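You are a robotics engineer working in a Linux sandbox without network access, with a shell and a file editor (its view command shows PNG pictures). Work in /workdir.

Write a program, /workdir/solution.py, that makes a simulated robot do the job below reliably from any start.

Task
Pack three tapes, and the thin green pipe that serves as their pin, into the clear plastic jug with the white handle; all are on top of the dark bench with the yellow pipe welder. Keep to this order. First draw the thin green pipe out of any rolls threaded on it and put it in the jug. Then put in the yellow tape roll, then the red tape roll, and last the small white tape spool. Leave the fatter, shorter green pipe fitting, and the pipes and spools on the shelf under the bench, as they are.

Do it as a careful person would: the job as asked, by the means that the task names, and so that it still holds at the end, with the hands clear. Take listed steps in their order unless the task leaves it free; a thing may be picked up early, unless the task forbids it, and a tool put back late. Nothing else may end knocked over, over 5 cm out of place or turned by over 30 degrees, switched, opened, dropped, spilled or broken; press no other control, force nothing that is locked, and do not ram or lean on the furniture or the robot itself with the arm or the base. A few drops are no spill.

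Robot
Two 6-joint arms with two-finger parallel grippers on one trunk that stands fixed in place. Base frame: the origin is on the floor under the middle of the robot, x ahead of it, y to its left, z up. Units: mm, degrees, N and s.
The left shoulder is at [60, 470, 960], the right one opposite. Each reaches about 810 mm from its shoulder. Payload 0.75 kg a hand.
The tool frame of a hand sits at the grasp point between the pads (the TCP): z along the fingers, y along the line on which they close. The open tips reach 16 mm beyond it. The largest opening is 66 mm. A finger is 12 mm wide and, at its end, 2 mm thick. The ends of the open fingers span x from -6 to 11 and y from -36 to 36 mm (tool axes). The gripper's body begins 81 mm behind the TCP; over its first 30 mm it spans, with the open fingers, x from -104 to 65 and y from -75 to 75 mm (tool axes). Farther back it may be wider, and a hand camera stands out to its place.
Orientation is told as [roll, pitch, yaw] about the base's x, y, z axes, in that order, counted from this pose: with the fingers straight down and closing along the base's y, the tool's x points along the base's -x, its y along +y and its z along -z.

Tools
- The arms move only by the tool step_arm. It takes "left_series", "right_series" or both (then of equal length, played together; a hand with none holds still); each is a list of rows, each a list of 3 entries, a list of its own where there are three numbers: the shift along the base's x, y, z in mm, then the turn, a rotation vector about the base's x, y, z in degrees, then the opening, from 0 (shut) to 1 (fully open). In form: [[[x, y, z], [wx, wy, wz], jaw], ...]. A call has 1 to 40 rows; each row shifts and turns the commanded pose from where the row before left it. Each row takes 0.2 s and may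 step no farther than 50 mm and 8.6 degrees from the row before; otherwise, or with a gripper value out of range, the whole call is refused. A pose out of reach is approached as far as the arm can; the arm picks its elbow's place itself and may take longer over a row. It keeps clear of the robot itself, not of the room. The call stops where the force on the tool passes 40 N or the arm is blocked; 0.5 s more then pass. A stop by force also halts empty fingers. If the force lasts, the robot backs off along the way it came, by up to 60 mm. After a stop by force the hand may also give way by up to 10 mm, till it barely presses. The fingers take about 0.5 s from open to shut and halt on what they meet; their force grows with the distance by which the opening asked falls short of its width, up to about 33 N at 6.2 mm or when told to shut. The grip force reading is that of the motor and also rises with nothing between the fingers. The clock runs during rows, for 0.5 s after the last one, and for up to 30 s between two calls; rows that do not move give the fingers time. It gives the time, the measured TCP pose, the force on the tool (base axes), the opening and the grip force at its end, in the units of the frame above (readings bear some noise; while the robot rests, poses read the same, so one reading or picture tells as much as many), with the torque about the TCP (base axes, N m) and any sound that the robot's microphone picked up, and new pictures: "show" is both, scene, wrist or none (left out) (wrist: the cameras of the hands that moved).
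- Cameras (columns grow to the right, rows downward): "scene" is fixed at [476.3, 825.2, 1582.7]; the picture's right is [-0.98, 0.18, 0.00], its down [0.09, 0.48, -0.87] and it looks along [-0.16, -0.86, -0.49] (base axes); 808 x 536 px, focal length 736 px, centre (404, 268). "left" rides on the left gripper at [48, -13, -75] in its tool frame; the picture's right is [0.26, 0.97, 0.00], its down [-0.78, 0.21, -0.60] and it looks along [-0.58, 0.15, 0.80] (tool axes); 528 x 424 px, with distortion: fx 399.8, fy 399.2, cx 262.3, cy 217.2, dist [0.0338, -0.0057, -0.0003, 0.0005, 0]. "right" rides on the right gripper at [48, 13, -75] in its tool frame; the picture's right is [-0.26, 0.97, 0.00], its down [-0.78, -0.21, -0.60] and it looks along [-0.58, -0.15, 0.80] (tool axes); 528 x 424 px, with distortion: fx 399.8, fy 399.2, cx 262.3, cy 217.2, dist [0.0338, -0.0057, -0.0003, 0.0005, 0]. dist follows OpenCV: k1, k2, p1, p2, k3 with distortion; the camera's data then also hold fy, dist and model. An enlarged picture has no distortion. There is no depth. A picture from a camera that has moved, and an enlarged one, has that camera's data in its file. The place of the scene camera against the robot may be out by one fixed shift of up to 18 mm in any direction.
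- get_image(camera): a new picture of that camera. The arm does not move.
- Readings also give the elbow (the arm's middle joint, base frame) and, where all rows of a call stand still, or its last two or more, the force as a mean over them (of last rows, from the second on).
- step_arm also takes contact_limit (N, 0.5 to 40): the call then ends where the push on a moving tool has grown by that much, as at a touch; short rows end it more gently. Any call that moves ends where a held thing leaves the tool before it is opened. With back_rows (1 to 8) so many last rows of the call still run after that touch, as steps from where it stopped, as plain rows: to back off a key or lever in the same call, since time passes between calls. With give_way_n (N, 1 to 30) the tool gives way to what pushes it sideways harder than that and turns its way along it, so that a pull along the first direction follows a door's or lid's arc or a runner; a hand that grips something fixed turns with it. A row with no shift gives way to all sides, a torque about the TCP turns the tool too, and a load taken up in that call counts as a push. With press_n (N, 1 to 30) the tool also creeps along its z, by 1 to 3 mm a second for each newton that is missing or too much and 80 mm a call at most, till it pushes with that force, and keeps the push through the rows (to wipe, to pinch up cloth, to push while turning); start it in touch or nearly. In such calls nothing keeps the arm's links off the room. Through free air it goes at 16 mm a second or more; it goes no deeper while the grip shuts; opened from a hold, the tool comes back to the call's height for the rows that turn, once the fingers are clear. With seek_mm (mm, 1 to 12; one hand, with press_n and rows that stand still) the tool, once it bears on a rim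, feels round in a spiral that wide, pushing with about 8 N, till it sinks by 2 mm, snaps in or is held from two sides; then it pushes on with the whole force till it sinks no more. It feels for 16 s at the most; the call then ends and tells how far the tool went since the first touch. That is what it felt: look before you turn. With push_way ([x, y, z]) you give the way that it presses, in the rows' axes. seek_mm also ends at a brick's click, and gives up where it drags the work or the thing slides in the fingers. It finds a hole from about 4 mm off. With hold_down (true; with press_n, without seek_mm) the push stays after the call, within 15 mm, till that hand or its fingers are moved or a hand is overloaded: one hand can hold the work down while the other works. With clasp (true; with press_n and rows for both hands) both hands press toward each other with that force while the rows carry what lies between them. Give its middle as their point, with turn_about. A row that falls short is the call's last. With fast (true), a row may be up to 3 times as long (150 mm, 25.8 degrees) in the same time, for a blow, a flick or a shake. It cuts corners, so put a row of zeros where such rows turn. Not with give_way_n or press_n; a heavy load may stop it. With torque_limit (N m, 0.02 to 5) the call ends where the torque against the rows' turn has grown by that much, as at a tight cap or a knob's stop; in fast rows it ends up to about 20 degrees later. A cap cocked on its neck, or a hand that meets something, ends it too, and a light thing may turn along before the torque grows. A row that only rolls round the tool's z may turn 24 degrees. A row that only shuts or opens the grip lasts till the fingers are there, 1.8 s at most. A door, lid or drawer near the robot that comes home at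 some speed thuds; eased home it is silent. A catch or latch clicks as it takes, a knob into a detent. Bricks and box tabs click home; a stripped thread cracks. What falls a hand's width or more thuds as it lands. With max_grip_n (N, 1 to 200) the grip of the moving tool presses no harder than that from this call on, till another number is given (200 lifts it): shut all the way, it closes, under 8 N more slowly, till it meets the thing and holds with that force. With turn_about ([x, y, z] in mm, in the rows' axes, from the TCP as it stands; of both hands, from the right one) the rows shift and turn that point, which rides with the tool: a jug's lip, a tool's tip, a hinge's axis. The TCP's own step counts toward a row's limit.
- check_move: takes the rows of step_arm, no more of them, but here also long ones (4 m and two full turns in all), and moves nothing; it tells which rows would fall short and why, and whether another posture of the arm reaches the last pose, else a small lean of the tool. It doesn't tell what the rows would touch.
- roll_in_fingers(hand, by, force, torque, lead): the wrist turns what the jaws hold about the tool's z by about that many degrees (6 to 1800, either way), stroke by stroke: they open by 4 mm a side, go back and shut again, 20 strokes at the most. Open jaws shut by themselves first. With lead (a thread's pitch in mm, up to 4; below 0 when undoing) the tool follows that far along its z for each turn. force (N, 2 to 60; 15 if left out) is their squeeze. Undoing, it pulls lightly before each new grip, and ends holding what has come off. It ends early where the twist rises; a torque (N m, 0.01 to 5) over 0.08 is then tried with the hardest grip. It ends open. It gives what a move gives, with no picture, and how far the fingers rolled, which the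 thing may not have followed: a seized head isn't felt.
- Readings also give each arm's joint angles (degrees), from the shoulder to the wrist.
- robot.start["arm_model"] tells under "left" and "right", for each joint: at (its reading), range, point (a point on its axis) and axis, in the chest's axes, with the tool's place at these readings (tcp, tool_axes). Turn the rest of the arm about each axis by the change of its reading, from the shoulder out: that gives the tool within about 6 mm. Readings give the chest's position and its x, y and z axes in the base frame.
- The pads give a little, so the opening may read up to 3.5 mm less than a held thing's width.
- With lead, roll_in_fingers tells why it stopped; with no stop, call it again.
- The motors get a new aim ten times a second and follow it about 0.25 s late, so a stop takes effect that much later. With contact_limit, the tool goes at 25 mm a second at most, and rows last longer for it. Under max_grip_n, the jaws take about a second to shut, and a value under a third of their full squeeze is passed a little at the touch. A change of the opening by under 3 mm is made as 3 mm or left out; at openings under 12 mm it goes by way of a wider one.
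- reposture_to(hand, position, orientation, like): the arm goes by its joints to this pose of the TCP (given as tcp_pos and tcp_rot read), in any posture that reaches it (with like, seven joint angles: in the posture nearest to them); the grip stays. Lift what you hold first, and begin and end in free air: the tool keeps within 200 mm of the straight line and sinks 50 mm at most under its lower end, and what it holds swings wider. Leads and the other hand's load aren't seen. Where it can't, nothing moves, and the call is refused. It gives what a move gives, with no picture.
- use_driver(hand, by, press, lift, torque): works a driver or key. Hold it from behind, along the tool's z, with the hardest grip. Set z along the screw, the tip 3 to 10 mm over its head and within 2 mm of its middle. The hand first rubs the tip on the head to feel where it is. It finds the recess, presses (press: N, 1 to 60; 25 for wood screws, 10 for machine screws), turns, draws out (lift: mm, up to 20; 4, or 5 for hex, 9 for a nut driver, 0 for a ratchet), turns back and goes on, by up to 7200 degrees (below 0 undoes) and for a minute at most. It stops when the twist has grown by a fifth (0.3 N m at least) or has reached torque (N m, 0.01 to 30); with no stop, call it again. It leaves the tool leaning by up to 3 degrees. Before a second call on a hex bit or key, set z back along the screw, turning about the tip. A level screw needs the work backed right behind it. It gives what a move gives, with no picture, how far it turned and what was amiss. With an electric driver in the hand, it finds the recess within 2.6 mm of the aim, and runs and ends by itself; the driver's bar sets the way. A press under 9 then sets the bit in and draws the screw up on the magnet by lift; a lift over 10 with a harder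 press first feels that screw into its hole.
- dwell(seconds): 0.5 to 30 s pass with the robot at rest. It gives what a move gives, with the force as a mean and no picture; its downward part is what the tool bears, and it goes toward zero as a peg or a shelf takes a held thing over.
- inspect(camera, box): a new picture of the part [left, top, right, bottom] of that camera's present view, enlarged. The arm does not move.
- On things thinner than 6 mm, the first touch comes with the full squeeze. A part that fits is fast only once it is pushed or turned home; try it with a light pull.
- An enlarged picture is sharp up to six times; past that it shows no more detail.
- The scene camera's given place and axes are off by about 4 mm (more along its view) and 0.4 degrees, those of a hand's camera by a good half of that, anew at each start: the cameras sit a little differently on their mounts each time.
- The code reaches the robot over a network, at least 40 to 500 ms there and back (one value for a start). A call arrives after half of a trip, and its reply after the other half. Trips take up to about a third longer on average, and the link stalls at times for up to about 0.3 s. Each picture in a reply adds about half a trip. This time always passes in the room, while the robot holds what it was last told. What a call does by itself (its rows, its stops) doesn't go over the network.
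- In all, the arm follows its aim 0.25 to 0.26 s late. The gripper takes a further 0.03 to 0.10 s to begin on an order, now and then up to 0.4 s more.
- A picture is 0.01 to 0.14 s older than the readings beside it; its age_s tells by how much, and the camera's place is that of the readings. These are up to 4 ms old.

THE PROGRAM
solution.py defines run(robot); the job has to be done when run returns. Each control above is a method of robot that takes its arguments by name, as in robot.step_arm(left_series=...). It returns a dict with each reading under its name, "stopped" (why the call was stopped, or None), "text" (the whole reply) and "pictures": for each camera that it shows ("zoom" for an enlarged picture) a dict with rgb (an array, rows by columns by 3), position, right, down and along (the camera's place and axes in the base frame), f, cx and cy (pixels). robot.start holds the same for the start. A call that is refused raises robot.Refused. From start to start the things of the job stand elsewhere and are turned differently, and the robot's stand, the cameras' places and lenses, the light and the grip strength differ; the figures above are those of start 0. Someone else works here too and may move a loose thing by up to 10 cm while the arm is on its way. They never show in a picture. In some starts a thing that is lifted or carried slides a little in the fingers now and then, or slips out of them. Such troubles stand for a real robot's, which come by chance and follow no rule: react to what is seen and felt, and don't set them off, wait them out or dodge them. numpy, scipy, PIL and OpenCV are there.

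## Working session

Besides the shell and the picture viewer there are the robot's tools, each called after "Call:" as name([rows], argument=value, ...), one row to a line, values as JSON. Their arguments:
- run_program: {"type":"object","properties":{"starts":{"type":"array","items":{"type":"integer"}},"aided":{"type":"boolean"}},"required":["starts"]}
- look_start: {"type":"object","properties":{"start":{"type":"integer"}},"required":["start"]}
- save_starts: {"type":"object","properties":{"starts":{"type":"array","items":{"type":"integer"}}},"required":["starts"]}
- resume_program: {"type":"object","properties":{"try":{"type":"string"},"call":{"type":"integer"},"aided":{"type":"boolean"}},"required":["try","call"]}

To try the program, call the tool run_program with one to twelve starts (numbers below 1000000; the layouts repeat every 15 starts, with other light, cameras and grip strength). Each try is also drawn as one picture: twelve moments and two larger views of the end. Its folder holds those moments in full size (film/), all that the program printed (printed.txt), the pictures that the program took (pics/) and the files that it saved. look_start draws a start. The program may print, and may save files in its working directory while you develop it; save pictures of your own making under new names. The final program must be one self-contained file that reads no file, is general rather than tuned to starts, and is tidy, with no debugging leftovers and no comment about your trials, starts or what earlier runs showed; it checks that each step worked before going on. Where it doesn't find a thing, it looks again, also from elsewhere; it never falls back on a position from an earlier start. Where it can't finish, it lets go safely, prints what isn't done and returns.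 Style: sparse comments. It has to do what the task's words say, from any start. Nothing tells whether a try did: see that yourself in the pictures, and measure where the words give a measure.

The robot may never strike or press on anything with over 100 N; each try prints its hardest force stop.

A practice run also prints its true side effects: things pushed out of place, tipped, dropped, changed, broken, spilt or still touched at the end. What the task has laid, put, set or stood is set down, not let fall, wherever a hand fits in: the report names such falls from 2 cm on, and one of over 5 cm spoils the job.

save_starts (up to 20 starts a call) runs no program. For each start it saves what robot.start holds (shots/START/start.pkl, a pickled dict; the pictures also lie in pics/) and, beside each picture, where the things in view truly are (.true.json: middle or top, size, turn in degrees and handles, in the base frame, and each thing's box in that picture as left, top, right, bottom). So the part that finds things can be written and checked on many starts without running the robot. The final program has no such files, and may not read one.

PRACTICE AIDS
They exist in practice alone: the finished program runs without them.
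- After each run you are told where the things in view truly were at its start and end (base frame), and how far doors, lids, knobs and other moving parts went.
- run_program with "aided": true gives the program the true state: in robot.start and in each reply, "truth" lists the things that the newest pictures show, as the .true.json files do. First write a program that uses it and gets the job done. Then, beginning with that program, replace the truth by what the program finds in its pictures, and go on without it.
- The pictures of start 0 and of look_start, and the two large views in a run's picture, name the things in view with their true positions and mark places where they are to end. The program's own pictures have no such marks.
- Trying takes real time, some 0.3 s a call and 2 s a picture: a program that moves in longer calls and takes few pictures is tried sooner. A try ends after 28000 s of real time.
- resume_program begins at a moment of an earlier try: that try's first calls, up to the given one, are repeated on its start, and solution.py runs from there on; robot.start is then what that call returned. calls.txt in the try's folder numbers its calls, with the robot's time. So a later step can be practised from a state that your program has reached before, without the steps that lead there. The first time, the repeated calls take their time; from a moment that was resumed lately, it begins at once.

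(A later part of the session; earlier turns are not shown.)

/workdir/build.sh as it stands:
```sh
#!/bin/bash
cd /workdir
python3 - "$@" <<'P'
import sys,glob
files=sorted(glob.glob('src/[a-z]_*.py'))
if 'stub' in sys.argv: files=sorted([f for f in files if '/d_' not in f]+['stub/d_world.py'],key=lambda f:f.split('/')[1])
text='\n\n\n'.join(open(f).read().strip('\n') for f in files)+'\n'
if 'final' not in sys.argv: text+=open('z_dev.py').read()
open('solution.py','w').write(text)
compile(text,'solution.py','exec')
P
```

Call:
run_program(starts=[200,201,202,203,204,205,206,207,208,209,210,211], aided=true)

```text
start 200: the program ran to its end; ended at 292 s after 220 calls; force stops 0; side effects: none; picture: runs/026_start200/film.png
truly, at the start (base frame, mm): short water pipe middle [488.0, -140.0, 915.0], turned -90.0 degrees; plastic jug middle [461.0, 33.0, 935.0], turned 8.0 degrees; insulating tape middle [490.0, -140.0, 904.0], turned 90.0 degrees; insulating tape middle [490.0, -140.0, 885.0], turned 90.0 degrees; thread tape middle [488.0, -140.0, 868.0], turned 90.0 degrees; pipe socket fitting middle [538.0, -300.0, 908.0], turned -90.0 degrees
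truly, at the end (base frame, mm): short water pipe middle [442.0, 31.0, 903.0], turned -129.0 degrees; plastic jug middle [462.0, 32.0, 935.0], turned 9.0 degrees; insulating tape middle [470.0, 35.0, 894.0], turned 100.0 degrees; insulating tape middle [415.0, 26.0, 894.0], turned 93.0 degrees; thread tape middle [452.0, 8.0, 916.0], turned 119.0 degrees; pipe socket fitting middle [538.0, -300.0, 908.0], turned -90.0 degrees; pipe welder switch middle [600.0, 75.0, 903.0], turned to -0.0 degrees (shut 0.0, open 50.0); pipe welder middle [658.0, -50.0, 906.0], turned -90.0 degrees
truly, parts that move: pipe welder switch turns from 0 (shut) to 50 (open) degrees: -0 at the start, -0 to -0 on the way, -0 at the end; hose seals drawer slides from 0 (shut) to 179 (open) mm: 0 at the start, 0 to 0 on the way, 0 at the end

start 201: the program ran to its end; ended at 225 s after 160 calls; force stops 0; side effects: none; picture: runs/026_start201/film.png
truly, at the start (base frame, mm): short water pipe middle [338.0, -140.0, 915.0], turned -90.0 degrees; plastic jug middle [335.0, 30.0, 935.0], turned 144.0 degrees; insulating tape middle [340.0, -140.0, 904.0], turned 90.0 degrees; insulating tape middle [340.0, -140.0, 885.0], turned 90.0 degrees; thread tape middle [338.0, -140.0, 868.0], turned 90.0 degrees; pipe socket fitting middle [388.0, -300.0, 908.0], turned -90.0 degrees; tile wedges drawer middle [633.0, -300.0, 1400.0], slid to 0.0 (shut 0.0, open 179.0); plumbing rag middle [312.0, -499.0, 869.0], its own corners [[311.0, -448.0, 861.0], [308.0, -454.0, 862.0], [287.0, -464.0, 861.0], [275.0, -457.0, 861.0]], 28% lying open; hose seals drawer middle [633.0, -100.0, 1400.0], slid to 0.0 (shut 0.0, open 179.0)
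truly, at the end (base frame, mm): short water pipe middle [351.0, 17.0, 903.0], turned -131.0 degrees; plastic jug middle [336.0, 28.0, 935.0], turned 144.0 degrees; insulating tape middle [332.0, -4.0, 895.0], turned 132.0 degrees; insulating tape middle [380.0, 24.0, 895.0], turned 104.0 degrees; thread tape middle [360.0, 11.0, 934.0], turned 131.0 degrees; pipe socket fitting middle [388.0, -300.0, 908.0], turned -90.0 degrees; pipe welder switch middle [450.0, 75.0, 903.0], turned to -0.0 degrees (shut 0.0, open 50.0); pipe welder middle [508.0, -50.0, 906.0], turned -90.0 degrees; hose seals drawer middle [633.0, -100.0, 1400.0], slid to 0.0 (shut 0.0, open 179.0); tile wedges drawer middle [633.0, -300.0, 1400.0], slid to 0.0 (shut 0.0, open 179.0)
truly, parts that move: tile wedges drawer slides from 0 (shut) to 179 (open) mm: 0 at the start, 0 to 0 on the way, 0 at the end; hose seals drawer slides from 0 (shut) to 179 (open) mm: 0 at the start, 0 to 0 on the way, 0 at the end; pipe welder switch turns from 0 (shut) to 50 (open) degrees: -0 at the start, -0 to -0 on the way, -0 at the end

start 202: the program ran to its end; ended at 250 s after 191 calls; force stops 0; side effects: none; picture: runs/026_start202/film.png
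truly, at the start (base frame, mm): short water pipe middle [489.0, -140.0, 915.0], turned -90.0 degrees; plastic jug middle [483.0, 160.0, 935.0], turned 66.0 degrees; insulating tape middle [490.0, -140.0, 904.0], turned 90.0 degrees; insulating tape middle [490.0, -140.0, 885.0], turned 90.0 degrees; thread tape middle [488.0, -140.0, 868.0], turned 90.0 degrees; pipe socket fitting middle [538.0, -300.0, 908.0], turned -90.0 degrees
truly, at the end (base frame, mm): short water pipe middle [472.0, 154.0, 907.0], turned -74.0 degrees; plastic jug middle [484.0, 160.0, 935.0], turned 66.0 degrees; insulating tape middle [471.0, 125.0, 873.0], turned 132.0 degrees; insulating tape middle [487.0, 124.0, 909.0], turned -180.0 degrees; thread tape middle [494.0, 124.0, 928.0], turned 61.0 degrees; pipe welder switch middle [600.0, 75.0, 903.0], turned to -0.0 degrees (shut 0.0, open 50.0); pipe socket fitting middle [538.0, -300.0, 908.0], turned -90.0 degrees; pipe welder middle [658.0, -50.0, 906.0], turned -90.0 degrees
truly, parts that move: pipe welder switch turns from 0 (shut) to 50 (open) degrees: -0 at the start, -0 to -0 on the way, -0 at the end; hose seals drawer slides from 0 (shut) to 179 (open) mm: 0 at the start, 0 to 0 on the way, 0 at the end

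start 203: the program ran to its end; ended at 232 s after 165 calls; force stops 0; side effects: none; picture: runs/026_start203/film.png
truly, at the start (base frame, mm): short water pipe middle [388.0, -140.0, 915.0], turned -90.0 degrees; plastic jug middle [370.0, 59.0, 935.0], turned 95.0 degrees; insulating tape middle [390.0, -140.0, 904.0], turned 90.0 degrees; insulating tape middle [390.0, -140.0, 885.0], turned 90.0 degrees; thread tape middle [388.0, -140.0, 868.0], turned 90.0 degrees; pipe socket fitting middle [438.0, -300.0, 908.0], turned -90.0 degrees; plumbing rag middle [362.0, -499.0, 869.0], its own corners [[361.0, -448.0, 861.0], [358.0, -454.0, 862.0], [337.0, -464.0, 861.0], [325.0, -457.0, 861.0]], 28% lying open
truly, at the end (base frame, mm): short water pipe middle [371.0, 36.0, 904.0], turned -121.0 degrees; plastic jug middle [373.0, 58.0, 935.0], turned 95.0 degrees; insulating tape middle [371.0, 56.0, 887.0], turned -133.0 degrees; insulating tape middle [387.0, 21.0, 912.0], turned 118.0 degrees; thread tape middle [393.0, 58.0, 924.0], turned -147.0 degrees; pipe socket fitting middle [438.0, -300.0, 908.0], turned -90.0 degrees; pipe welder switch middle [500.0, 75.0, 903.0], turned to -0.0 degrees (shut 0.0, open 50.0); pipe welder middle [558.0, -50.0, 906.0], turned -90.0 degrees
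truly, parts that move: pipe welder switch turns from 0 (shut) to 50 (open) degrees: -0 at the start, -0 to -0 on the way, -0 at the end; hose seals drawer slides from 0 (shut) to 179 (open) mm: 0 at the start, 0 to 0 on the way, 0 at the end

start 204: the program ran to its end; ended at 225 s after 156 calls; force stops 0; side effects: none; picture: runs/026_start204/film.png
truly, at the start (base frame, mm): short water pipe middle [388.0, -140.0, 915.0], turned -90.0 degrees; plastic jug middle [377.0, 113.0, 935.0], turned 56.0 degrees; insulating tape middle [390.0, -140.0, 904.0], turned 90.0 degrees; insulating tape middle [390.0, -140.0, 885.0], turned 90.0 degrees; thread tape middle [388.0, -140.0, 868.0], turned 90.0 degrees; pipe socket fitting middle [438.0, -300.0, 908.0], turned -90.0 degrees; plumbing rag middle [362.0, -499.0, 869.0], its own corners [[361.0, -448.0, 861.0], [358.0, -454.0, 862.0], [337.0, -464.0, 861.0], [325.0, -457.0, 861.0]], 28% lying open
truly, at the end (base frame, mm): short water pipe middle [361.0, 105.0, 906.0], turned 160.0 degrees; plastic jug middle [379.0, 111.0, 935.0], turned 56.0 degrees; insulating tape middle [382.0, 86.0, 873.0], turned 130.0 degrees; insulating tape middle [382.0, 86.0, 909.0], turned 134.0 degrees; thread tape middle [350.0, 124.0, 890.0], turned -150.0 degrees; pipe welder switch middle [500.0, 75.0, 903.0], turned to -0.0 degrees (shut 0.0, open 50.0); pipe socket fitting middle [438.0, -300.0, 908.0], turned -90.0 degrees; pipe welder middle [558.0, -50.0, 906.0], turned -90.0 degrees
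truly, parts that move: pipe welder switch turns from 0 (shut) to 50 (open) degrees: -0 at the start, -0 to -0 on the way, -0 at the end

start 205: the program ran to its end; ended at 220 s after 159 calls; force stops 0; side effects: none; picture: runs/026_start205/film.png
truly, at the start (base frame, mm): short water pipe middle [338.0, -140.0, 915.0], turned -90.0 degrees; plastic jug middle [319.0, 196.0, 935.0], turned 94.0 degrees; insulating tape middle [340.0, -140.0, 904.0], turned 90.0 degrees; insulating tape middle [340.0, -140.0, 885.0], turned 90.0 degrees; thread tape middle [338.0, -140.0, 868.0], turned 90.0 degrees; pipe socket fitting middle [388.0, -300.0, 908.0], turned -90.0 degrees; pipe welder middle [508.0, -50.0, 906.0], turned -90.0 degrees; pipe welder switch middle [450.0, 75.0, 903.0], turned to -0.0 degrees (shut 0.0, open 50.0); hose seals drawer middle [633.0, -100.0, 1400.0], slid to 0.0 (shut 0.0, open 179.0)
truly, at the end (base frame, mm): short water pipe middle [316.0, 166.0, 907.0], turned -76.0 degrees; plastic jug middle [319.0, 197.0, 935.0], turned 94.0 degrees; insulating tape middle [332.0, 163.0, 873.0], turned 168.0 degrees; insulating tape middle [315.0, 206.0, 894.0], turned 10.0 degrees; thread tape middle [297.0, 184.0, 924.0], turned 91.0 degrees; pipe welder switch middle [450.0, 75.0, 903.0], turned to -0.0 degrees (shut 0.0, open 50.0); pipe welder middle [508.0, -50.0, 906.0], turned -90.0 degrees
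truly, parts that move: pipe welder switch turns from 0 (shut) to 50 (open) degrees: -0 at the start, -0 to -0 on the way, -0 at the end; hose seals drawer slides from 0 (shut) to 179 (open) mm: 0 at the start, 0 to 0 on the way, 0 at the end

start 206: the program ran to its end; ended at 208 s after 168 calls; force stops 0; side effects: none; picture: runs/026_start206/film.png
truly, at the start (base frame, mm): short water pipe middle [388.0, -190.0, 915.0], turned -90.0 degrees; plastic jug middle [405.0, 96.0, 935.0], turned -77.0 degrees; insulating tape middle [390.0, -190.0, 904.0], turned 90.0 degrees; insulating tape middle [390.0, -190.0, 885.0], turned 90.0 degrees; thread tape middle [388.0, -190.0, 868.0], turned 90.0 degrees; pipe socket fitting middle [438.0, -350.0, 908.0], turned -90.0 degrees; plumbing rag middle [362.0, -549.0, 869.0], its own corners [[361.0, -498.0, 861.0], [358.0, -504.0, 862.0], [337.0, -514.0, 861.0], [325.0, -507.0, 861.0]], 28% lying open; tile wedges drawer middle [683.0, -350.0, 1400.0], slid to 0.0 (shut 0.0, open 179.0); hose seals drawer middle [683.0, -150.0, 1400.0], slid to 0.0 (shut 0.0, open 179.0)
truly, at the end (base frame, mm): short water pipe middle [401.0, 127.0, 906.0], turned -70.0 degrees; plastic jug middle [405.0, 97.0, 935.0], turned -77.0 degrees; insulating tape middle [385.0, 108.0, 873.0], turned 78.0 degrees; insulating tape middle [415.0, 100.0, 903.0], turned 171.0 degrees; thread tape middle [417.0, 96.0, 924.0], turned 113.0 degrees; pipe welder switch middle [500.0, 25.0, 903.0], turned to -0.0 degrees (shut 0.0, open 50.0); pipe welder middle [558.0, -100.0, 906.0], turned -90.0 degrees; pipe socket fitting middle [438.0, -350.0, 908.0], turned -90.0 degrees
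truly, parts that move: tile wedges drawer slides from 0 (shut) to 179 (open) mm: 0 at the start, 0 to 0 on the way, 0 at the end; hose seals drawer slides from 0 (shut) to 179 (open) mm: 0 at the start, 0 to 0 on the way, 0 at the end; pipe welder switch turns from 0 (shut) to 50 (open) degrees: -0 at the start, -0 to -0 on the way, -0 at the end; test pump lever turns from 0 (shut) to 26 (open) degrees: -0 at the start, -0 to -0 on the way, -0 at the end

start 207: the program ran to its end; ended at 293 s after 186 calls; force stops 1, the hardest at 40 N; side effects: none; picture: runs/026_start207/film.png
truly, at the start (base frame, mm): short water pipe middle [439.0, -140.0, 915.0], turned -90.0 degrees; plastic jug middle [427.0, 169.0, 935.0], turned -3.0 degrees; insulating tape middle [440.0, -140.0, 904.0], turned 90.0 degrees; insulating tape middle [440.0, -140.0, 885.0], turned 90.0 degrees; thread tape middle [438.0, -140.0, 868.0], turned 90.0 degrees; pipe socket fitting middle [488.0, -300.0, 908.0], turned -90.0 degrees
truly, at the end (base frame, mm): short water pipe middle [442.0, 156.0, 919.0], turned -45.0 degrees; plastic jug middle [427.0, 170.0, 935.0], turned -3.0 degrees; insulating tape middle [411.0, 188.0, 873.0], turned 28.0 degrees; insulating tape middle [399.0, 155.0, 888.0], turned 116.0 degrees; thread tape middle [401.0, 149.0, 906.0], turned 113.0 degrees; pipe welder switch middle [550.0, 75.0, 903.0], turned to -0.0 degrees (shut 0.0, open 50.0); pipe welder middle [608.0, -50.0, 906.0], turned -90.0 degrees; pipe socket fitting middle [488.0, -300.0, 908.0], turned -90.0 degrees
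truly, parts that move: pipe welder switch turns from 0 (shut) to 50 (open) degrees: -0 at the start, -0 to -0 on the way, -0 at the end; cold stop cock turns from 0 (shut) to 90 (open) degrees: -0 at the start, -0 to -0 on the way, -0 at the end

start 208: the program ran to its end; ended at 252 s after 193 calls; force stops 0; side effects: none; picture: runs/026_start208/film.png
truly, at the start (base frame, mm): short water pipe middle [488.0, -140.0, 915.0], turned -90.0 degrees; plastic jug middle [479.0, -31.0, 935.0], turned 5.0 degrees; insulating tape middle [490.0, -140.0, 904.0], turned 90.0 degrees; insulating tape middle [490.0, -140.0, 885.0], turned 90.0 degrees; thread tape middle [488.0, -140.0, 868.0], turned 90.0 degrees; pipe socket fitting middle [538.0, -300.0, 908.0], turned -90.0 degrees; plumbing rag middle [462.0, -499.0, 869.0], its own corners [[461.0, -448.0, 861.0], [458.0, -454.0, 862.0], [437.0, -464.0, 861.0], [425.0, -457.0, 861.0]], 28% lying open
truly, at the end (base frame, mm): short water pipe middle [454.0, -27.0, 904.0], turned -35.0 degrees; plastic jug middle [479.0, -31.0, 935.0], turned 5.0 degrees; insulating tape middle [474.0, -60.0, 895.0], turned 34.0 degrees; insulating tape middle [466.0, -54.0, 933.0], turned 69.0 degrees; thread tape middle [430.0, -18.0, 890.0], turned 58.0 degrees; pipe socket fitting middle [538.0, -300.0, 908.0], turned -90.0 degrees; pipe welder switch middle [600.0, 75.0, 903.0], turned to -0.0 degrees (shut 0.0, open 50.0); pipe welder middle [658.0, -50.0, 906.0], turned -90.0 degrees; plumbing rag middle [462.0, -499.0, 869.0], its own corners [[461.0, -448.0, 861.0], [458.0, -454.0, 862.0], [437.0, -464.0, 861.0], [425.0, -457.0, 861.0]], 28% lying open
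truly, parts that move: pipe welder switch turns from 0 (shut) to 50 (open) degrees: -0 at the start, -0 to -0 on the way, -0 at the end; hose seals drawer slides from 0 (shut) to 179 (open) mm: 0 at the start, 0 to 0 on the way, 0 at the end; hot clips drawer slides from 0 (shut) to 179 (open) mm: 0 at the start, 0 to 0 on the way, 0 at the end

start 209: the program ran to its end; ended at 221 s after 187 calls; force stops 0; side effects: none; picture: runs/026_start209/film.png
truly, at the start (base frame, mm): short water pipe middle [488.0, -140.0, 915.0], turned -90.0 degrees; plastic jug middle [467.0, 50.0, 935.0], turned 81.0 degrees; insulating tape middle [490.0, -140.0, 904.0], turned 90.0 degrees; insulating tape middle [490.0, -140.0, 885.0], turned 90.0 degrees; thread tape middle [488.0, -140.0, 868.0], turned 90.0 degrees; pipe socket fitting middle [538.0, -300.0, 908.0], turned -90.0 degrees
truly, at the end (base frame, mm): short water pipe middle [464.0, 33.0, 904.0], turned -105.0 degrees; plastic jug middle [469.0, 51.0, 935.0], turned 82.0 degrees; insulating tape middle [471.0, 1.0, 894.0], turned -172.0 degrees; insulating tape middle [458.0, 58.0, 895.0], turned 14.0 degrees; thread tape middle [496.0, 38.0, 916.0], turned 121.0 degrees; pipe socket fitting middle [538.0, -300.0, 908.0], turned -90.0 degrees; pipe welder switch middle [600.0, 75.0, 903.0], turned to -0.0 degrees (shut 0.0, open 50.0); pipe welder middle [658.0, -50.0, 906.0], turned -90.0 degrees
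truly, parts that move: pipe welder switch turns from 0 (shut) to 50 (open) degrees: -0 at the start, -0 to -0 on the way, -0 at the end; test pump lever turns from 0 (shut) to 26 (open) degrees: -0 at the start, -0 to -0 on the way, -0 at the end; tile wedges drawer slides from 0 (shut) to 179 (open) mm: 0 at the start, 0 to 0 on the way, 0 at the end; hose seals drawer slides from 0 (shut) to 179 (open) mm: 0 at the start, 0 to 0 on the way, 0 at the end

start 210: the program ran to its end; ended at 214 s after 154 calls; force stops 0; side effects: none; picture: runs/026_start210/film.png
truly, at the start (base frame, mm): short water pipe middle [438.0, -190.0, 915.0], turned -90.0 degrees; plastic jug middle [447.0, 54.0, 935.0], turned -93.0 degrees; insulating tape middle [440.0, -190.0, 904.0], turned 90.0 degrees; insulating tape middle [440.0, -190.0, 885.0], turned 90.0 degrees; thread tape middle [438.0, -190.0, 868.0], turned 90.0 degrees; pipe socket fitting middle [488.0, -350.0, 908.0], turned -90.0 degrees; plumbing rag middle [412.0, -549.0, 869.0], its own corners [[411.0, -498.0, 861.0], [408.0, -504.0, 862.0], [387.0, -514.0, 861.0], [375.0, -507.0, 861.0]], 28% lying open
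truly, at the end (base frame, mm): short water pipe middle [454.0, 64.0, 912.0], turned -142.0 degrees; plastic jug middle [448.0, 54.0, 935.0], turned -93.0 degrees; insulating tape middle [435.0, 85.0, 873.0], turned 134.0 degrees; insulating tape middle [435.0, 85.0, 909.0], turned 93.0 degrees; thread tape middle [431.0, 105.0, 929.0], turned 159.0 degrees; pipe welder switch middle [550.0, 25.0, 903.0], turned to -0.0 degrees (shut 0.0, open 50.0); pipe welder middle [608.0, -100.0, 906.0], turned -90.0 degrees; pipe socket fitting middle [488.0, -350.0, 908.0], turned -90.0 degrees
truly, parts that move: pipe welder switch turns from 0 (shut) to 50 (open) degrees: -0 at the start, -0 to -0 on the way, -0 at the end; hose seals drawer slides from 0 (shut) to 179 (open) mm: 0 at the start, 0 to 0 on the way, 0 at the end

start 211: the program ran to its end; ended at 198 s after 156 calls; force stops 0; side effects: none; picture: runs/026_start211/film.png
truly, at the start (base frame, mm): short water pipe middle [389.0, -140.0, 915.0], turned -90.0 degrees; plastic jug middle [382.0, 140.0, 935.0], turned 48.0 degrees; insulating tape middle [390.0, -140.0, 904.0], turned 90.0 degrees; insulating tape middle [390.0, -140.0, 885.0], turned 90.0 degrees; thread tape middle [388.0, -140.0, 868.0], turned 90.0 degrees; pipe socket fitting middle [438.0, -300.0, 908.0], turned -90.0 degrees; pipe welder middle [558.0, -50.0, 906.0], turned -90.0 degrees; pipe welder switch middle [500.0, 75.0, 903.0], turned to -0.0 degrees (shut 0.0, open 50.0)
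truly, at the end (base frame, mm): short water pipe middle [340.0, 153.0, 919.0], turned -159.0 degrees; plastic jug middle [381.0, 142.0, 935.0], turned 48.0 degrees; insulating tape middle [374.0, 127.0, 873.0], turned 149.0 degrees; insulating tape middle [378.0, 141.0, 892.0], turned 119.0 degrees; thread tape middle [343.0, 111.0, 891.0], turned 172.0 degrees; pipe welder switch middle [500.0, 75.0, 903.0], turned to -0.0 degrees (shut 0.0, open 50.0); pipe welder middle [558.0, -50.0, 906.0], turned -90.0 degrees; pipe socket fitting middle [438.0, -300.0, 908.0], turned -90.0 degrees
truly, parts that move: pipe welder switch turns from 0 (shut) to 50 (open) degrees: -0 at the start, -0 to -0 on the way, -0 at the end
```

```bash
cd /workdir; cp -r src old/src_026; python3 sm.py 026 | cut -c1-260; python3 tmp/fk3.py 026; grep -h -B3 "passed 40\|force on the tool passed" runs/026_start207/log.txt | cut -c1-220
```

```text
start200 find yellow@0 find jug@3 move_stack@6 
    [61] bear the right hand lost what it held pull9 
    [62] draw_pipe the right hand lost what it held find jug@66 find yellow@70 find pipe@72 pull5 p+ R y+ R r+ R w+ cpu 39 calls 220
start201 find yellow@0 find jug@3 
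    [11] check the jug one has been moved find jug@11 find yellow@15 find pipe@17 find jug@19 pull6 p+ R y+ R r+ R w+ cpu 34 calls 160
start202 find yellow@0 find jug@3 pull0 p+ R 
    [97] put_in_jug the yellow one has stayed on a finger y+ R 
    [142] put_in_jug the red one has stayed on a finger r+ R w+ cpu 30 calls 191
start203 find yellow@0 find jug@3 pull0 p+ R y+ R r+ R w+ cpu 27 calls 165
start204 find yellow@0 find jug@3 pull6 p+ R y+ R r+ R w+ cpu 30 calls 156
start205 find yellow@0 find jug@3 pull9 p+ R y+ L r+ L w+ cpu 29 calls 159
start206 find yellow@0 find jug@3 pull7 p+ R y+ R r+ R w+ cpu 28 calls 168
start207 find yellow@0 find jug@3 
    [41] bear stopped in row 2 (left hand): the force on the tool passed its limit at 40 N (the readings are from after the stop pull6 p+ R y+ R 
    [140] put_in_jug the red one has stayed on a finger r+ R w+ cpu 26 calls 186
start208 find yellow@0 find jug@3 move_stack@9 pull8 p+ L y+ L r+ L w+ cpu 31 calls 193
start209 find yellow@0 find jug@3 move_stack@7 pull9 p+ R y+ R r+ R w? cpu 34 calls 187
start210 find yellow@0 find jug@3 pull4 p+ R y+ R r+ R w+ cpu 24 calls 154
start211 find yellow@0 find jug@3 pull6 p+ R y+ R r+ R w+ cpu 29 calls 156
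026_start205.0 l off out  -4.0 along  -0.6 y-p  2.0 w 37 tilt  2 swing out   0 along   0 lever  -10 F 27 n 10 
026_start202.0 l off out  -2.7 along  -2.3 y-p  2.4 w 37 tilt  1 swing out  -1 along  -1 lever  -14 F 26 n 10 
026_start200.1 l off out  -1.3 along  -0.1 y-p  2.1 w 37 tilt  0 swing out  -2 along  -1 lever  -16 F 21 n 6 
026_start211.0 l off out  -0.3 along  -1.1 y-p  0.6 w 37 tilt  0 swing out  -1 along  -2 lever   -8 F 19 n 7 
026_start204.0 l off out   0.0 along  -2.4 y-p  1.8 w 37 tilt  0 swing out  -1 along  -1 lever   10 F 19 n 7 
026_start201.0 l off out   0.4 along   0.8 y-p  1.1 w 37 tilt  2 swing out   2 along  -2 lever  -11 F 21 n 7 
026_start203.0 l off out   0.6 along  -0.6 y-p  0.5 w 37 tilt  0 swing out  -0 along  -2 lever    1 F 26 n 11 
026_start200.0 l off out   0.8 along  -2.9 y-p  1.2 w 37 tilt  1 swing out  -1 along  -2 lever    1 F 28 n 10 
026_start206.0 l off out   0.9 along  -0.5 y-p  0.0 w 37 tilt  0 swing out  -1 along  -2 lever   -2 F 24 n 8 
026_start208.0 r off out   1.2 along   0.3 y-p  1.5 w 37 tilt  0 swing out  -1 along   6 lever  -10 F 22 n 9 
026_start209.0 l off out   1.8 along  -1.2 y-p  0.2 w 37 tilt  0 swing out  -1 along  -3 lever   -2 F 23 n 10 
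026_start210.0 l off out   2.0 along  -1.6 y-p  0.7 w 37 tilt  2 swing out  -1 along  -1 lever  -20 F 16 n 6 
026_start207.0 l off out   8.4 along  -0.7 y-p  0.7 w 37 tilt  4 swing out  -4 along  -2 lever    3 F 24 n 9 STOP
bear right [ 0. -0.  4.] ([ 444.8 -148.3  970.6] R(89,44))
    40 r 69.9 2 [0.9 0.1 4.7] -> [ 436.4 -140.   964.8] [  1.3 -42.6  90.1] F [-14.  -7. -24.] w 18.6 
bear left [-0. -0. -5.] ([ 438.2 -145.1  931.6] R(-45,58))
    41 l 71.7 2 [ -3.1   0.7 -15.4] -> [ 440.9 -138.7  930.1] [  3.6 -57.9 -47.9] F [-2.  4. -0.] w 37.0 stopped in row 2 (left hand): the force on the tool passed its limit at 40 N (the readings are from after the stop)
SETBACK in bear stopped in row 2 (left hand): the force on the tool passed its limit at 40 N (the readings are from after the stop); the commanded pose is now the measured one
```

```bash
cd /workdir; python3 pl2.py 026_start200 0 | cut -c1-170;  python3 pl2.py 026_start207 0 | cut -c1-170; awk '/^draw_pipe/{f=1} f{print} /^pick right/{if(f)exit}' runs/026_start207/log.txt | awk '/^approach/{g=1} g{print}' | grep -v "^check" | tail -14 | cut -c1-170
```

```text
pull right left ([ 424.9 -171.6  925. ] R(-37,65)) puller rot [2.6, -38.4, 86.4] grip 33.0
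51 P (0,0,0) | H (0.0,0.0,0.0) (-1,0,12) | P (0,0,0) (2,-3,6) w 18.4 | p(0,0,0)/2 y(0,0,0) w(0,0,0) 
52 H (-2,-1,-19) | H (0.1,0.3,0.0) (-2,1,17) | P (0,0,0) (2,-1,6) w 18.4 | p(0,0,0)/2 y(1,1,0) w(0,0,0) 
53 P (7,-1,32) | H (0.1,-0.5,0.0) (-3,-1,16) | P (1,0,0) (-8,2,-18) w 18.4 | p(0,0,0) y(0,0,0) w(0,0,0) 
54 P (0,1,4) | H (0.1,-0.5,0.1) (-2,0,16) | P (1,0,0) (-10,1,-22) w 18.4 | p(0,0,1) y(0,0,1) w(0,0,0) 
55 P (0,0,4) | H (0.1,-0.5,0.2) (-3,0,17) | P (1,0,2) (-5,1,-20) w 18.4 | p(1,-1,2) y(1,1,1) w(0,0,0) 
56 P (0,0,4) | H (0.1,-0.5,0.2) (-2,0,17) | P (2,0,2) (-5,1,-24) w 18.4 | p(1,0,2) y(1,1,1) w(0,0,0) 
57 P (0,0,4) | H (-0.2,-0.6,0.1) (-2,1,16) | P (2,1,5) (-3,2,-25) w 18.4 | p(2,1,5) y(1,2,1) w(1,2,0) 
58 P (0,0,4) | H (-0.2,-0.6,0.1) (-1,-1,17) | P (2,1,6) (0,1,-26) w 18.4 | p(2,1,6) y(2,2,1) w(1,2,0) 
59 P (0,0,5) | H (-0.2,-0.7,0.1) (-2,0,18) | P (3,1,7) (6,-2,-26) w 18.4 | p(3,2,7) y(2,2,1) w(2,2,0) 
60 P (0,-1,5) | H (-0.2,-0.7,0.1) (-2,0,16) | P (3,1,8) (9,-3,-28) w 18.4 | p(3,1,8) y(3,3,1) w(3,2,0) 
61 P (0,-1,5) | H (0.2,-1.0,0.3) (0,1,1) | P (6,1,50) (-9,3,-4) w 0.0 | p(5,1,8) y(3,3,0) w(3,2,0) STOP stopped in row 2 (right hand): the held thing left the tool;
pull right left ([ 438.2 -145.1  931.6] R(-45,58)) puller rot [1.5, -42.8, 89.6] grip 33.4
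32 P (0,0,0) | H (0.0,0.0,0.0) (-9,3,10) | P (0,0,0) (-11,0,3) w 18.6 | p(0,0,0)/2 y(0,0,0)/3 w(0,0,0)/2 
33 H (-1,-4,-19) | H (-0.1,-0.5,0.0) (-13,4,16) | P (0,0,0) (-11,0,4) w 18.6 | p(0,0,0)/3 y(0,0,0)/3 w(0,0,0)/2 
34 P (3,-1,27) | H (0.0,-0.7,0.2) (-11,4,17) | P (0,1,1) (-5,1,-11) w 18.6 | p(0,0,1)/3 y(0,0,0)/3 w(0,0,1)/3 
35 P (1,-1,5) | H (0.2,-0.7,0.3) (-10,3,19) | P (0,1,1) (-7,2,-16) w 18.6 | p(0,0,1)/3 y(0,0,0)/3 w(0,0,1)/3 
36 P (1,0,4) | H (0.3,-0.9,0.5) (-12,4,16) | P (0,1,1) (2,-3,-15) w 18.6 | p(0,0,2)/3 y(-1,-1,1)/4 w(0,0,1)/3 
37 P (2,-2,5) | H (0.2,-0.8,0.7) (-14,5,17) | P (0,1,2) (-10,5,-19) w 18.6 | p(0,0,2)/3 y(-1,-1,1)/4 w(0,0,2)/4 
38 P (1,0,4) | H (0.2,-0.5,0.8) (-13,5,17) | P (0,1,3) (-5,2,-17) w 18.6 | p(0,0,3)/3 y(0,0,1)/4 w(0,0,2)/4 
39 H (-1,-3,-14) | H (1.3,0.1,0.7) (-27,8,21) | P (0,1,3) (-5,0,-16) w 18.6 | p(1,-1,4)/3 y(0,-1,1)/4 w(1,-1,2)/4 
40 P (1,-1,5) | H (1.6,0.1,0.8) (-25,7,21) | P (1,0,4) (-15,5,-24) w 18.6 | p(1,-1,4)/3 y(0,-1,1)/4 w(1,-1,2)/4 
41 H (-2,-2,-15) | H (2.3,0.6,1.1) (-4,0,0) | P (1,0,4) (3,0,1) w 18.6 | p(1,-1,5)/3 y(1,-2,1)/4 w(0,-1,2)/4 STOP stopped in row 2 (left hand): the force on the tool pass
42 H (-8,-5,-53) | H (2.3,0.3,0.1) (19,0,17) | P (1,0,4) (2,-1,-0) w 18.6 | p(1,-1,4)/3 y(-1,-2,0)/3 w(0,-1,1)/3 
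43 P (5,-1,22) | H (2.3,0.2,0.3) (13,0,17) | P (1,0,4) (-12,5,-18) w 18.6 | p(1,-1,4)/3 y(-1,-2,1)/3 w(0,-1,1)/3 
44 P (0,1,4) | H (2.1,0.2,0.4) (13,0,17) | P (1,0,4) (-10,3,-18) w 18.6 | p(1,-1,5)/3 y(-1,-2,1)/4 w(0,-1,1)/3 
45 P (0,1,4) | H (2.1,0.3,0.5) (11,0,17) | P (1,0,5) (9,-2,-12) w 18.6 | p(1,-1,5)/3 y(0,-1,1)/4 w(0,-1,1)/4 
46 P (2,-1,6) | H (2.0,0.8,0.5) (9,0,18) | P (1,0,6) (13,-4,-14) w 18.6 | p(2,-1,6)/3 y(0,-1,1)/4 w(2,-1,1)/4 
47 P (2,-1,6) | H (1.8,1.1,0.4) (10,1,18) | P (2,0,6) (9,-2,-18) w 18.6 | p(2,-1,6)/3 y(1,-2,1)/4 w(2,-1,1)/4 
48 P (1,-1,6) | H (1.7,1.4,0.4) (8,2,16) | P (2,0,7) (-3,2,-25) w 18.6 | p(3,-1,7)/3 y(1,-2,1)/4 w(2,-1,1)/4 
49 P (0,1,5) | H (1.7,1.8,0.4) (7,2,16) | P (3,0,8) (3,1,-25) w 18.6 | p(3,-1,8)/3 y(1,-2,1)/4 w(2,-2,1)/4 
50 P (0,0,5) | H (1.5,1.9,0.2) (7,2,18) | P (3,-1,9) (5,-2,-28) w 18.6 | p(3,-1,9)/3 y(2,-2,1)/4 w(2,-2,1)/4 
51 P (0,-1,6) | H (1.4,2.3,0.2) (6,2,16) | P (4,0,10) (14,-2,-26) w 18.9 | p(4,-2,10)/3 y(2,-2,1)/4 w(3,-1,1)/4 
52 P (-4,0,20) | H (1.6,0.2,-0.3) (6,1,18) | P (8,-2,71) (2,1,-8) w 19.1 | p(12,-3,72)/3 y(1,-2,0)/2 w(3,-1,0) 
     saw y442,-150,906/0 p441,-149,916/0 lost f b861 err [ 3.2 -1.8 -0.1 -0.6  0.9  0.6]
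settle left [ 425.5 -132.8  947.9] R(-45,58) 2.5 3
    14 l 31.7 3 [  6.2  -4.3 -24.7] -> [ 423.3 -129.1  946. ] [  2.2 -58.1 -47.3] F [-9. 22.  2.] w 46.0 
    15 l 32.8 1 [-1. -2.  2.] -> [ 423.  -131.   947.4] [  1.5 -58.1 -46.9] F [-7. 13.  2.] w 46.0 
    16 get_image {'camera': 'left'} P439,-140,915/0 J427,169,935/0 T440,-140,904/0 T440,-140,885/0 W438,-140,868/0
     saw y442,-149,906/0 p440,-148,917/0 lost f b861 err [ 3.9 -2.1 -0.4 -0.4  0.9  0.6]
    17 l 35.2 2 [ 4.3 -4.9 -8.2] -> [ 426.8 -136.3  940.5] [  1.8 -58.3 -47.3] F [-12.  23.   2.] w 46.0 
settle left [ 436.9 -143.7  931.1] R(-45,58) 2 2
    18 l 36.6 2 [ 6.1 -5.1 -9. ] -> [ 433.6 -141.9  931.7] [  2.1 -58.5 -47.4] F [-10.  23.   3.] w 46.0 
 => approach None
    19 l 38.1 2 [0. 0. 0.] -> [ 434.3 -143.1  932. ] [  1.8 -58.4 -47.3] F [-12.  24.   1.] w 37.0 
bear left [-0. -0. -8.] ([ 438.2 -145.1  931.6] R(-45,58))
    20 l 39.5 2 [ -3.    6.4 -29.9] -> [ 434.2 -142.5  930.2] [  1.7 -58.7 -47.2] F [  8. -20.  13.] w 37.0 
pick right pipe pull_choices (arm)
```

```bash
cd /workdir; ./build.sh final; awk 'length>120{print FILENAME": "FNR": "length}' src/*.py | tr '\n' ';'; echo; awk 'length>120{print}' src/*.py | cut -c1-175; ./build.sh
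```

```text
src/a_base.py: 75: 130;src/b_shapes.py: 45: 125;src/b_shapes.py: 47: 122;src/c_view.py: 11: 122;src/c_view.py: 45: 125;src/c_view.py: 48: 121;src/c_view.py: 71: 123;src/c_view.py: 132: 122;src/c_view.py: 170: 121;src/c_view.py: 181: 134;src/d_world.py: 17: 131;src/d_world.py: 56: 127;src/d_world.py: 78: 128;src/d_world.py: 126: 124;src/d_world.py: 183: 132;src/d_world.py: 199: 135;src/d_world.py: 227: 124;src/d_world.py: 309: 123;src/d_world.py: 331: 122;src/e_arm.py: 25: 126;src/e_arm.py: 43: 128;src/e_arm.py: 47: 141;src/e_arm.py: 80: 131;src/e_arm.py: 86: 121;src/e_arm.py: 143: 121;src/e_arm.py: 174: 129;src/e_arm.py: 178: 131;src/e_arm.py: 187: 129;src/f_plan.py: 24: 123;src/f_plan.py: 42: 124;src/f_plan.py: 78: 122;src/f_plan.py: 111: 137;src/f_plan.py: 116: 123;src/g_job.py: 11: 122;src/g_job.py: 208: 143;src/g_job.py: 238: 126;src/g_job.py: 385: 123;
    return (np.hypot(p[..., 0] - 60, abs(p[..., 1]) - 470) < 730) & (p[..., 0] > 220) & (p[..., 0] < 640) & (abs(p[..., 1]) < 520)
        self.colour, self.radius, self.hole, self.height, self.core, self.floors = colour, radius, hole, height, core, floors
        self.points = np.vstack([circle(radius, z, 12)[0] for z in np.linspace(-0.5, 0.5, int(height / 20) + 2) * height])
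            maps = cv2.initUndistortRectifyMap(K, np.array(picture["dist"]), None, square, rgb.shape[1::-1], cv2.CV_32FC1)
        points, hull, square = points[(points - self.eye) @ self.axes[:, 2] > 8], np.zeros_like(self.open), np.ones((29, 29))
        self.open *= 1 - cv2.dilate(np.maximum(cv2.erode(hull, square), cv2.dilate(hull, square) * dark), square[:5, :5])
        sight = q[:, None] + unit(self.eye - q)[:, None] * np.geomspace(3, max(length(self.eye - p) - 40, 10), 36)[:, None]
        score = self.score(shape.colour, q[keep] + shifts[:, None], n[keep], span[keep], max(stride, 1.5 * self.pixel(p)))
                change = np.linalg.solve(information + prior, J.T @ (weight * (like @ t) / (mass + 1e-9)) + prior @ pull)
        return Sighting(p, R, np.linalg.solve(np.eye(6) + information @ noise, information), match, shown, seen[~clear].sum() / pixel)
        self.state, self.spread = fade * self.state, np.outer(fade, fade) * self.spread + part.T @ np.diag(np.square(doubt)) @ part
        return [name for name in SHAPES if name not in self.packed and not any(name in arm.load for arm in self.arms.values())]
        return np.hstack([arm.jacobian(), np.eye(6), mount * np.kron(np.eye(2), arm.reading()[1])]) @ self.belief.part[arm.side]
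        return np.stack(grid(np.arange(x, max(self.front(), x - 45) - 1, -15), y + np.arange(-60, 370, 20.0), [height]), -1)
                    if sighting.match > 0.48 and sighting.enough and length(np.cross(sighting.p - p, R[:, 2])) < 14 and floor > -12:
                near_enough = length((sighting.p - near)[:2]) < radius + 30 and -slack < floor < max(floors) + 20 * (order > 0) + slack
        return sighting.match > (0.4 if inside else 0.54) and sighting.shown > (0.6 if order or name == "fitting" else 0.28)
        """Takes a picture with a hand's camera and returns the things seen. Wanted ones come with a point and a radius."""
        seen = self.look(other if other.aloft() else arm, **{name: (before[name], 135) for name in {"jug"} & set(before)})
        return self.read("tcp_pos"), Rotation.from_euler("xyz", self.read("tcp_rot"), degrees=True).as_matrix() @ FINGERS_DOWN
        elbow = np.arccos(np.clip((dot(wrist, wrist) - self.UPPER ** 2 - self.FORE ** 2) / (2 * self.UPPER * self.FORE), -1, 1))
        return np.stack([waist, lean, elbow, heading_of(M[..., 2]), angle_between(M[..., 2], UP), heading_of(M[..., 2, :] * [-1, 1, 1])], -1)
        return np.minimum(self.distance(points, *pose, self.jaw), length(points - wrist - along[..., None] * (elbow - wrist)) - 40)
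        cost = over(elbow, 52, -20) + over(elbow, 35, -4) + over(lean, 66, 8) + over(bend, 28, -10) + over(bend, 105, 10)
        least_gap = min(10, *(self.clearance(at[None], axes[None], self.jaw, brush, ignore)[0] for at, axes in ends)) - 3
        return [row for step in zip(np.diff(p, axis=0), turn_of(R[1:] @ R[:-1].transpose(0, 2, 1))) for row in self.split(*step)]
        return [[[float(v) / count for v in shift], [float(v) / count for v in turn], float(np.clip(self.jaw / 66, 0, 1))]] * count
        step = np.array([lead @ levers + 0.6 * (anchor[0] - now) * [1, 1, 0], lead @ hinges + 0.4 * turn_of(anchor[1] @ axes.T)])
    """The pipe is taken across near an end, a roll by its wall, the spool across, and either by its faces when on edge."""
        at, opening, cost = side[:, None] * middle * R[:, :, 1] + (shape.height / 2 - 6.5) * UP, 38, over(abs(tilt), 15, 14)
    points, grace = placed(np.vstack([tips, rest]), pull.p[able], pull.R[able]), np.r_[[14] * len(tips), [-4] * len(rest)]
    hand = np.vstack([finger_points(opening, sign, np.arange(16, -74, -8.0), 3) for sign in (-1, 1)] + [arm.body[arm.body[:, 2] > -135]])
        needs = [jug.lowest(length((p[:, None] + q)[..., :2]), margin) - q[:, 2] for q, margin in ((thing, 7), (parts, 9))]
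        """The index of the cheapest pose. After setbacks the choice is varied, so that the same one is not made again."""
        self.make_room(holder, [self.best(holder, fork_choices(), ("bench",) + ORDER, ("arm",))], 0.3 * self.at("pipe") + 0.7 * self.at("jug"))
        and eases off if they tip. Friction in the joints can pass for force, so after a stop the forces are built up anew."""
                needed = [thing for thing in ("jug", "yellow" if name == "pipe" else name, name) if thing in world.loose()]
```

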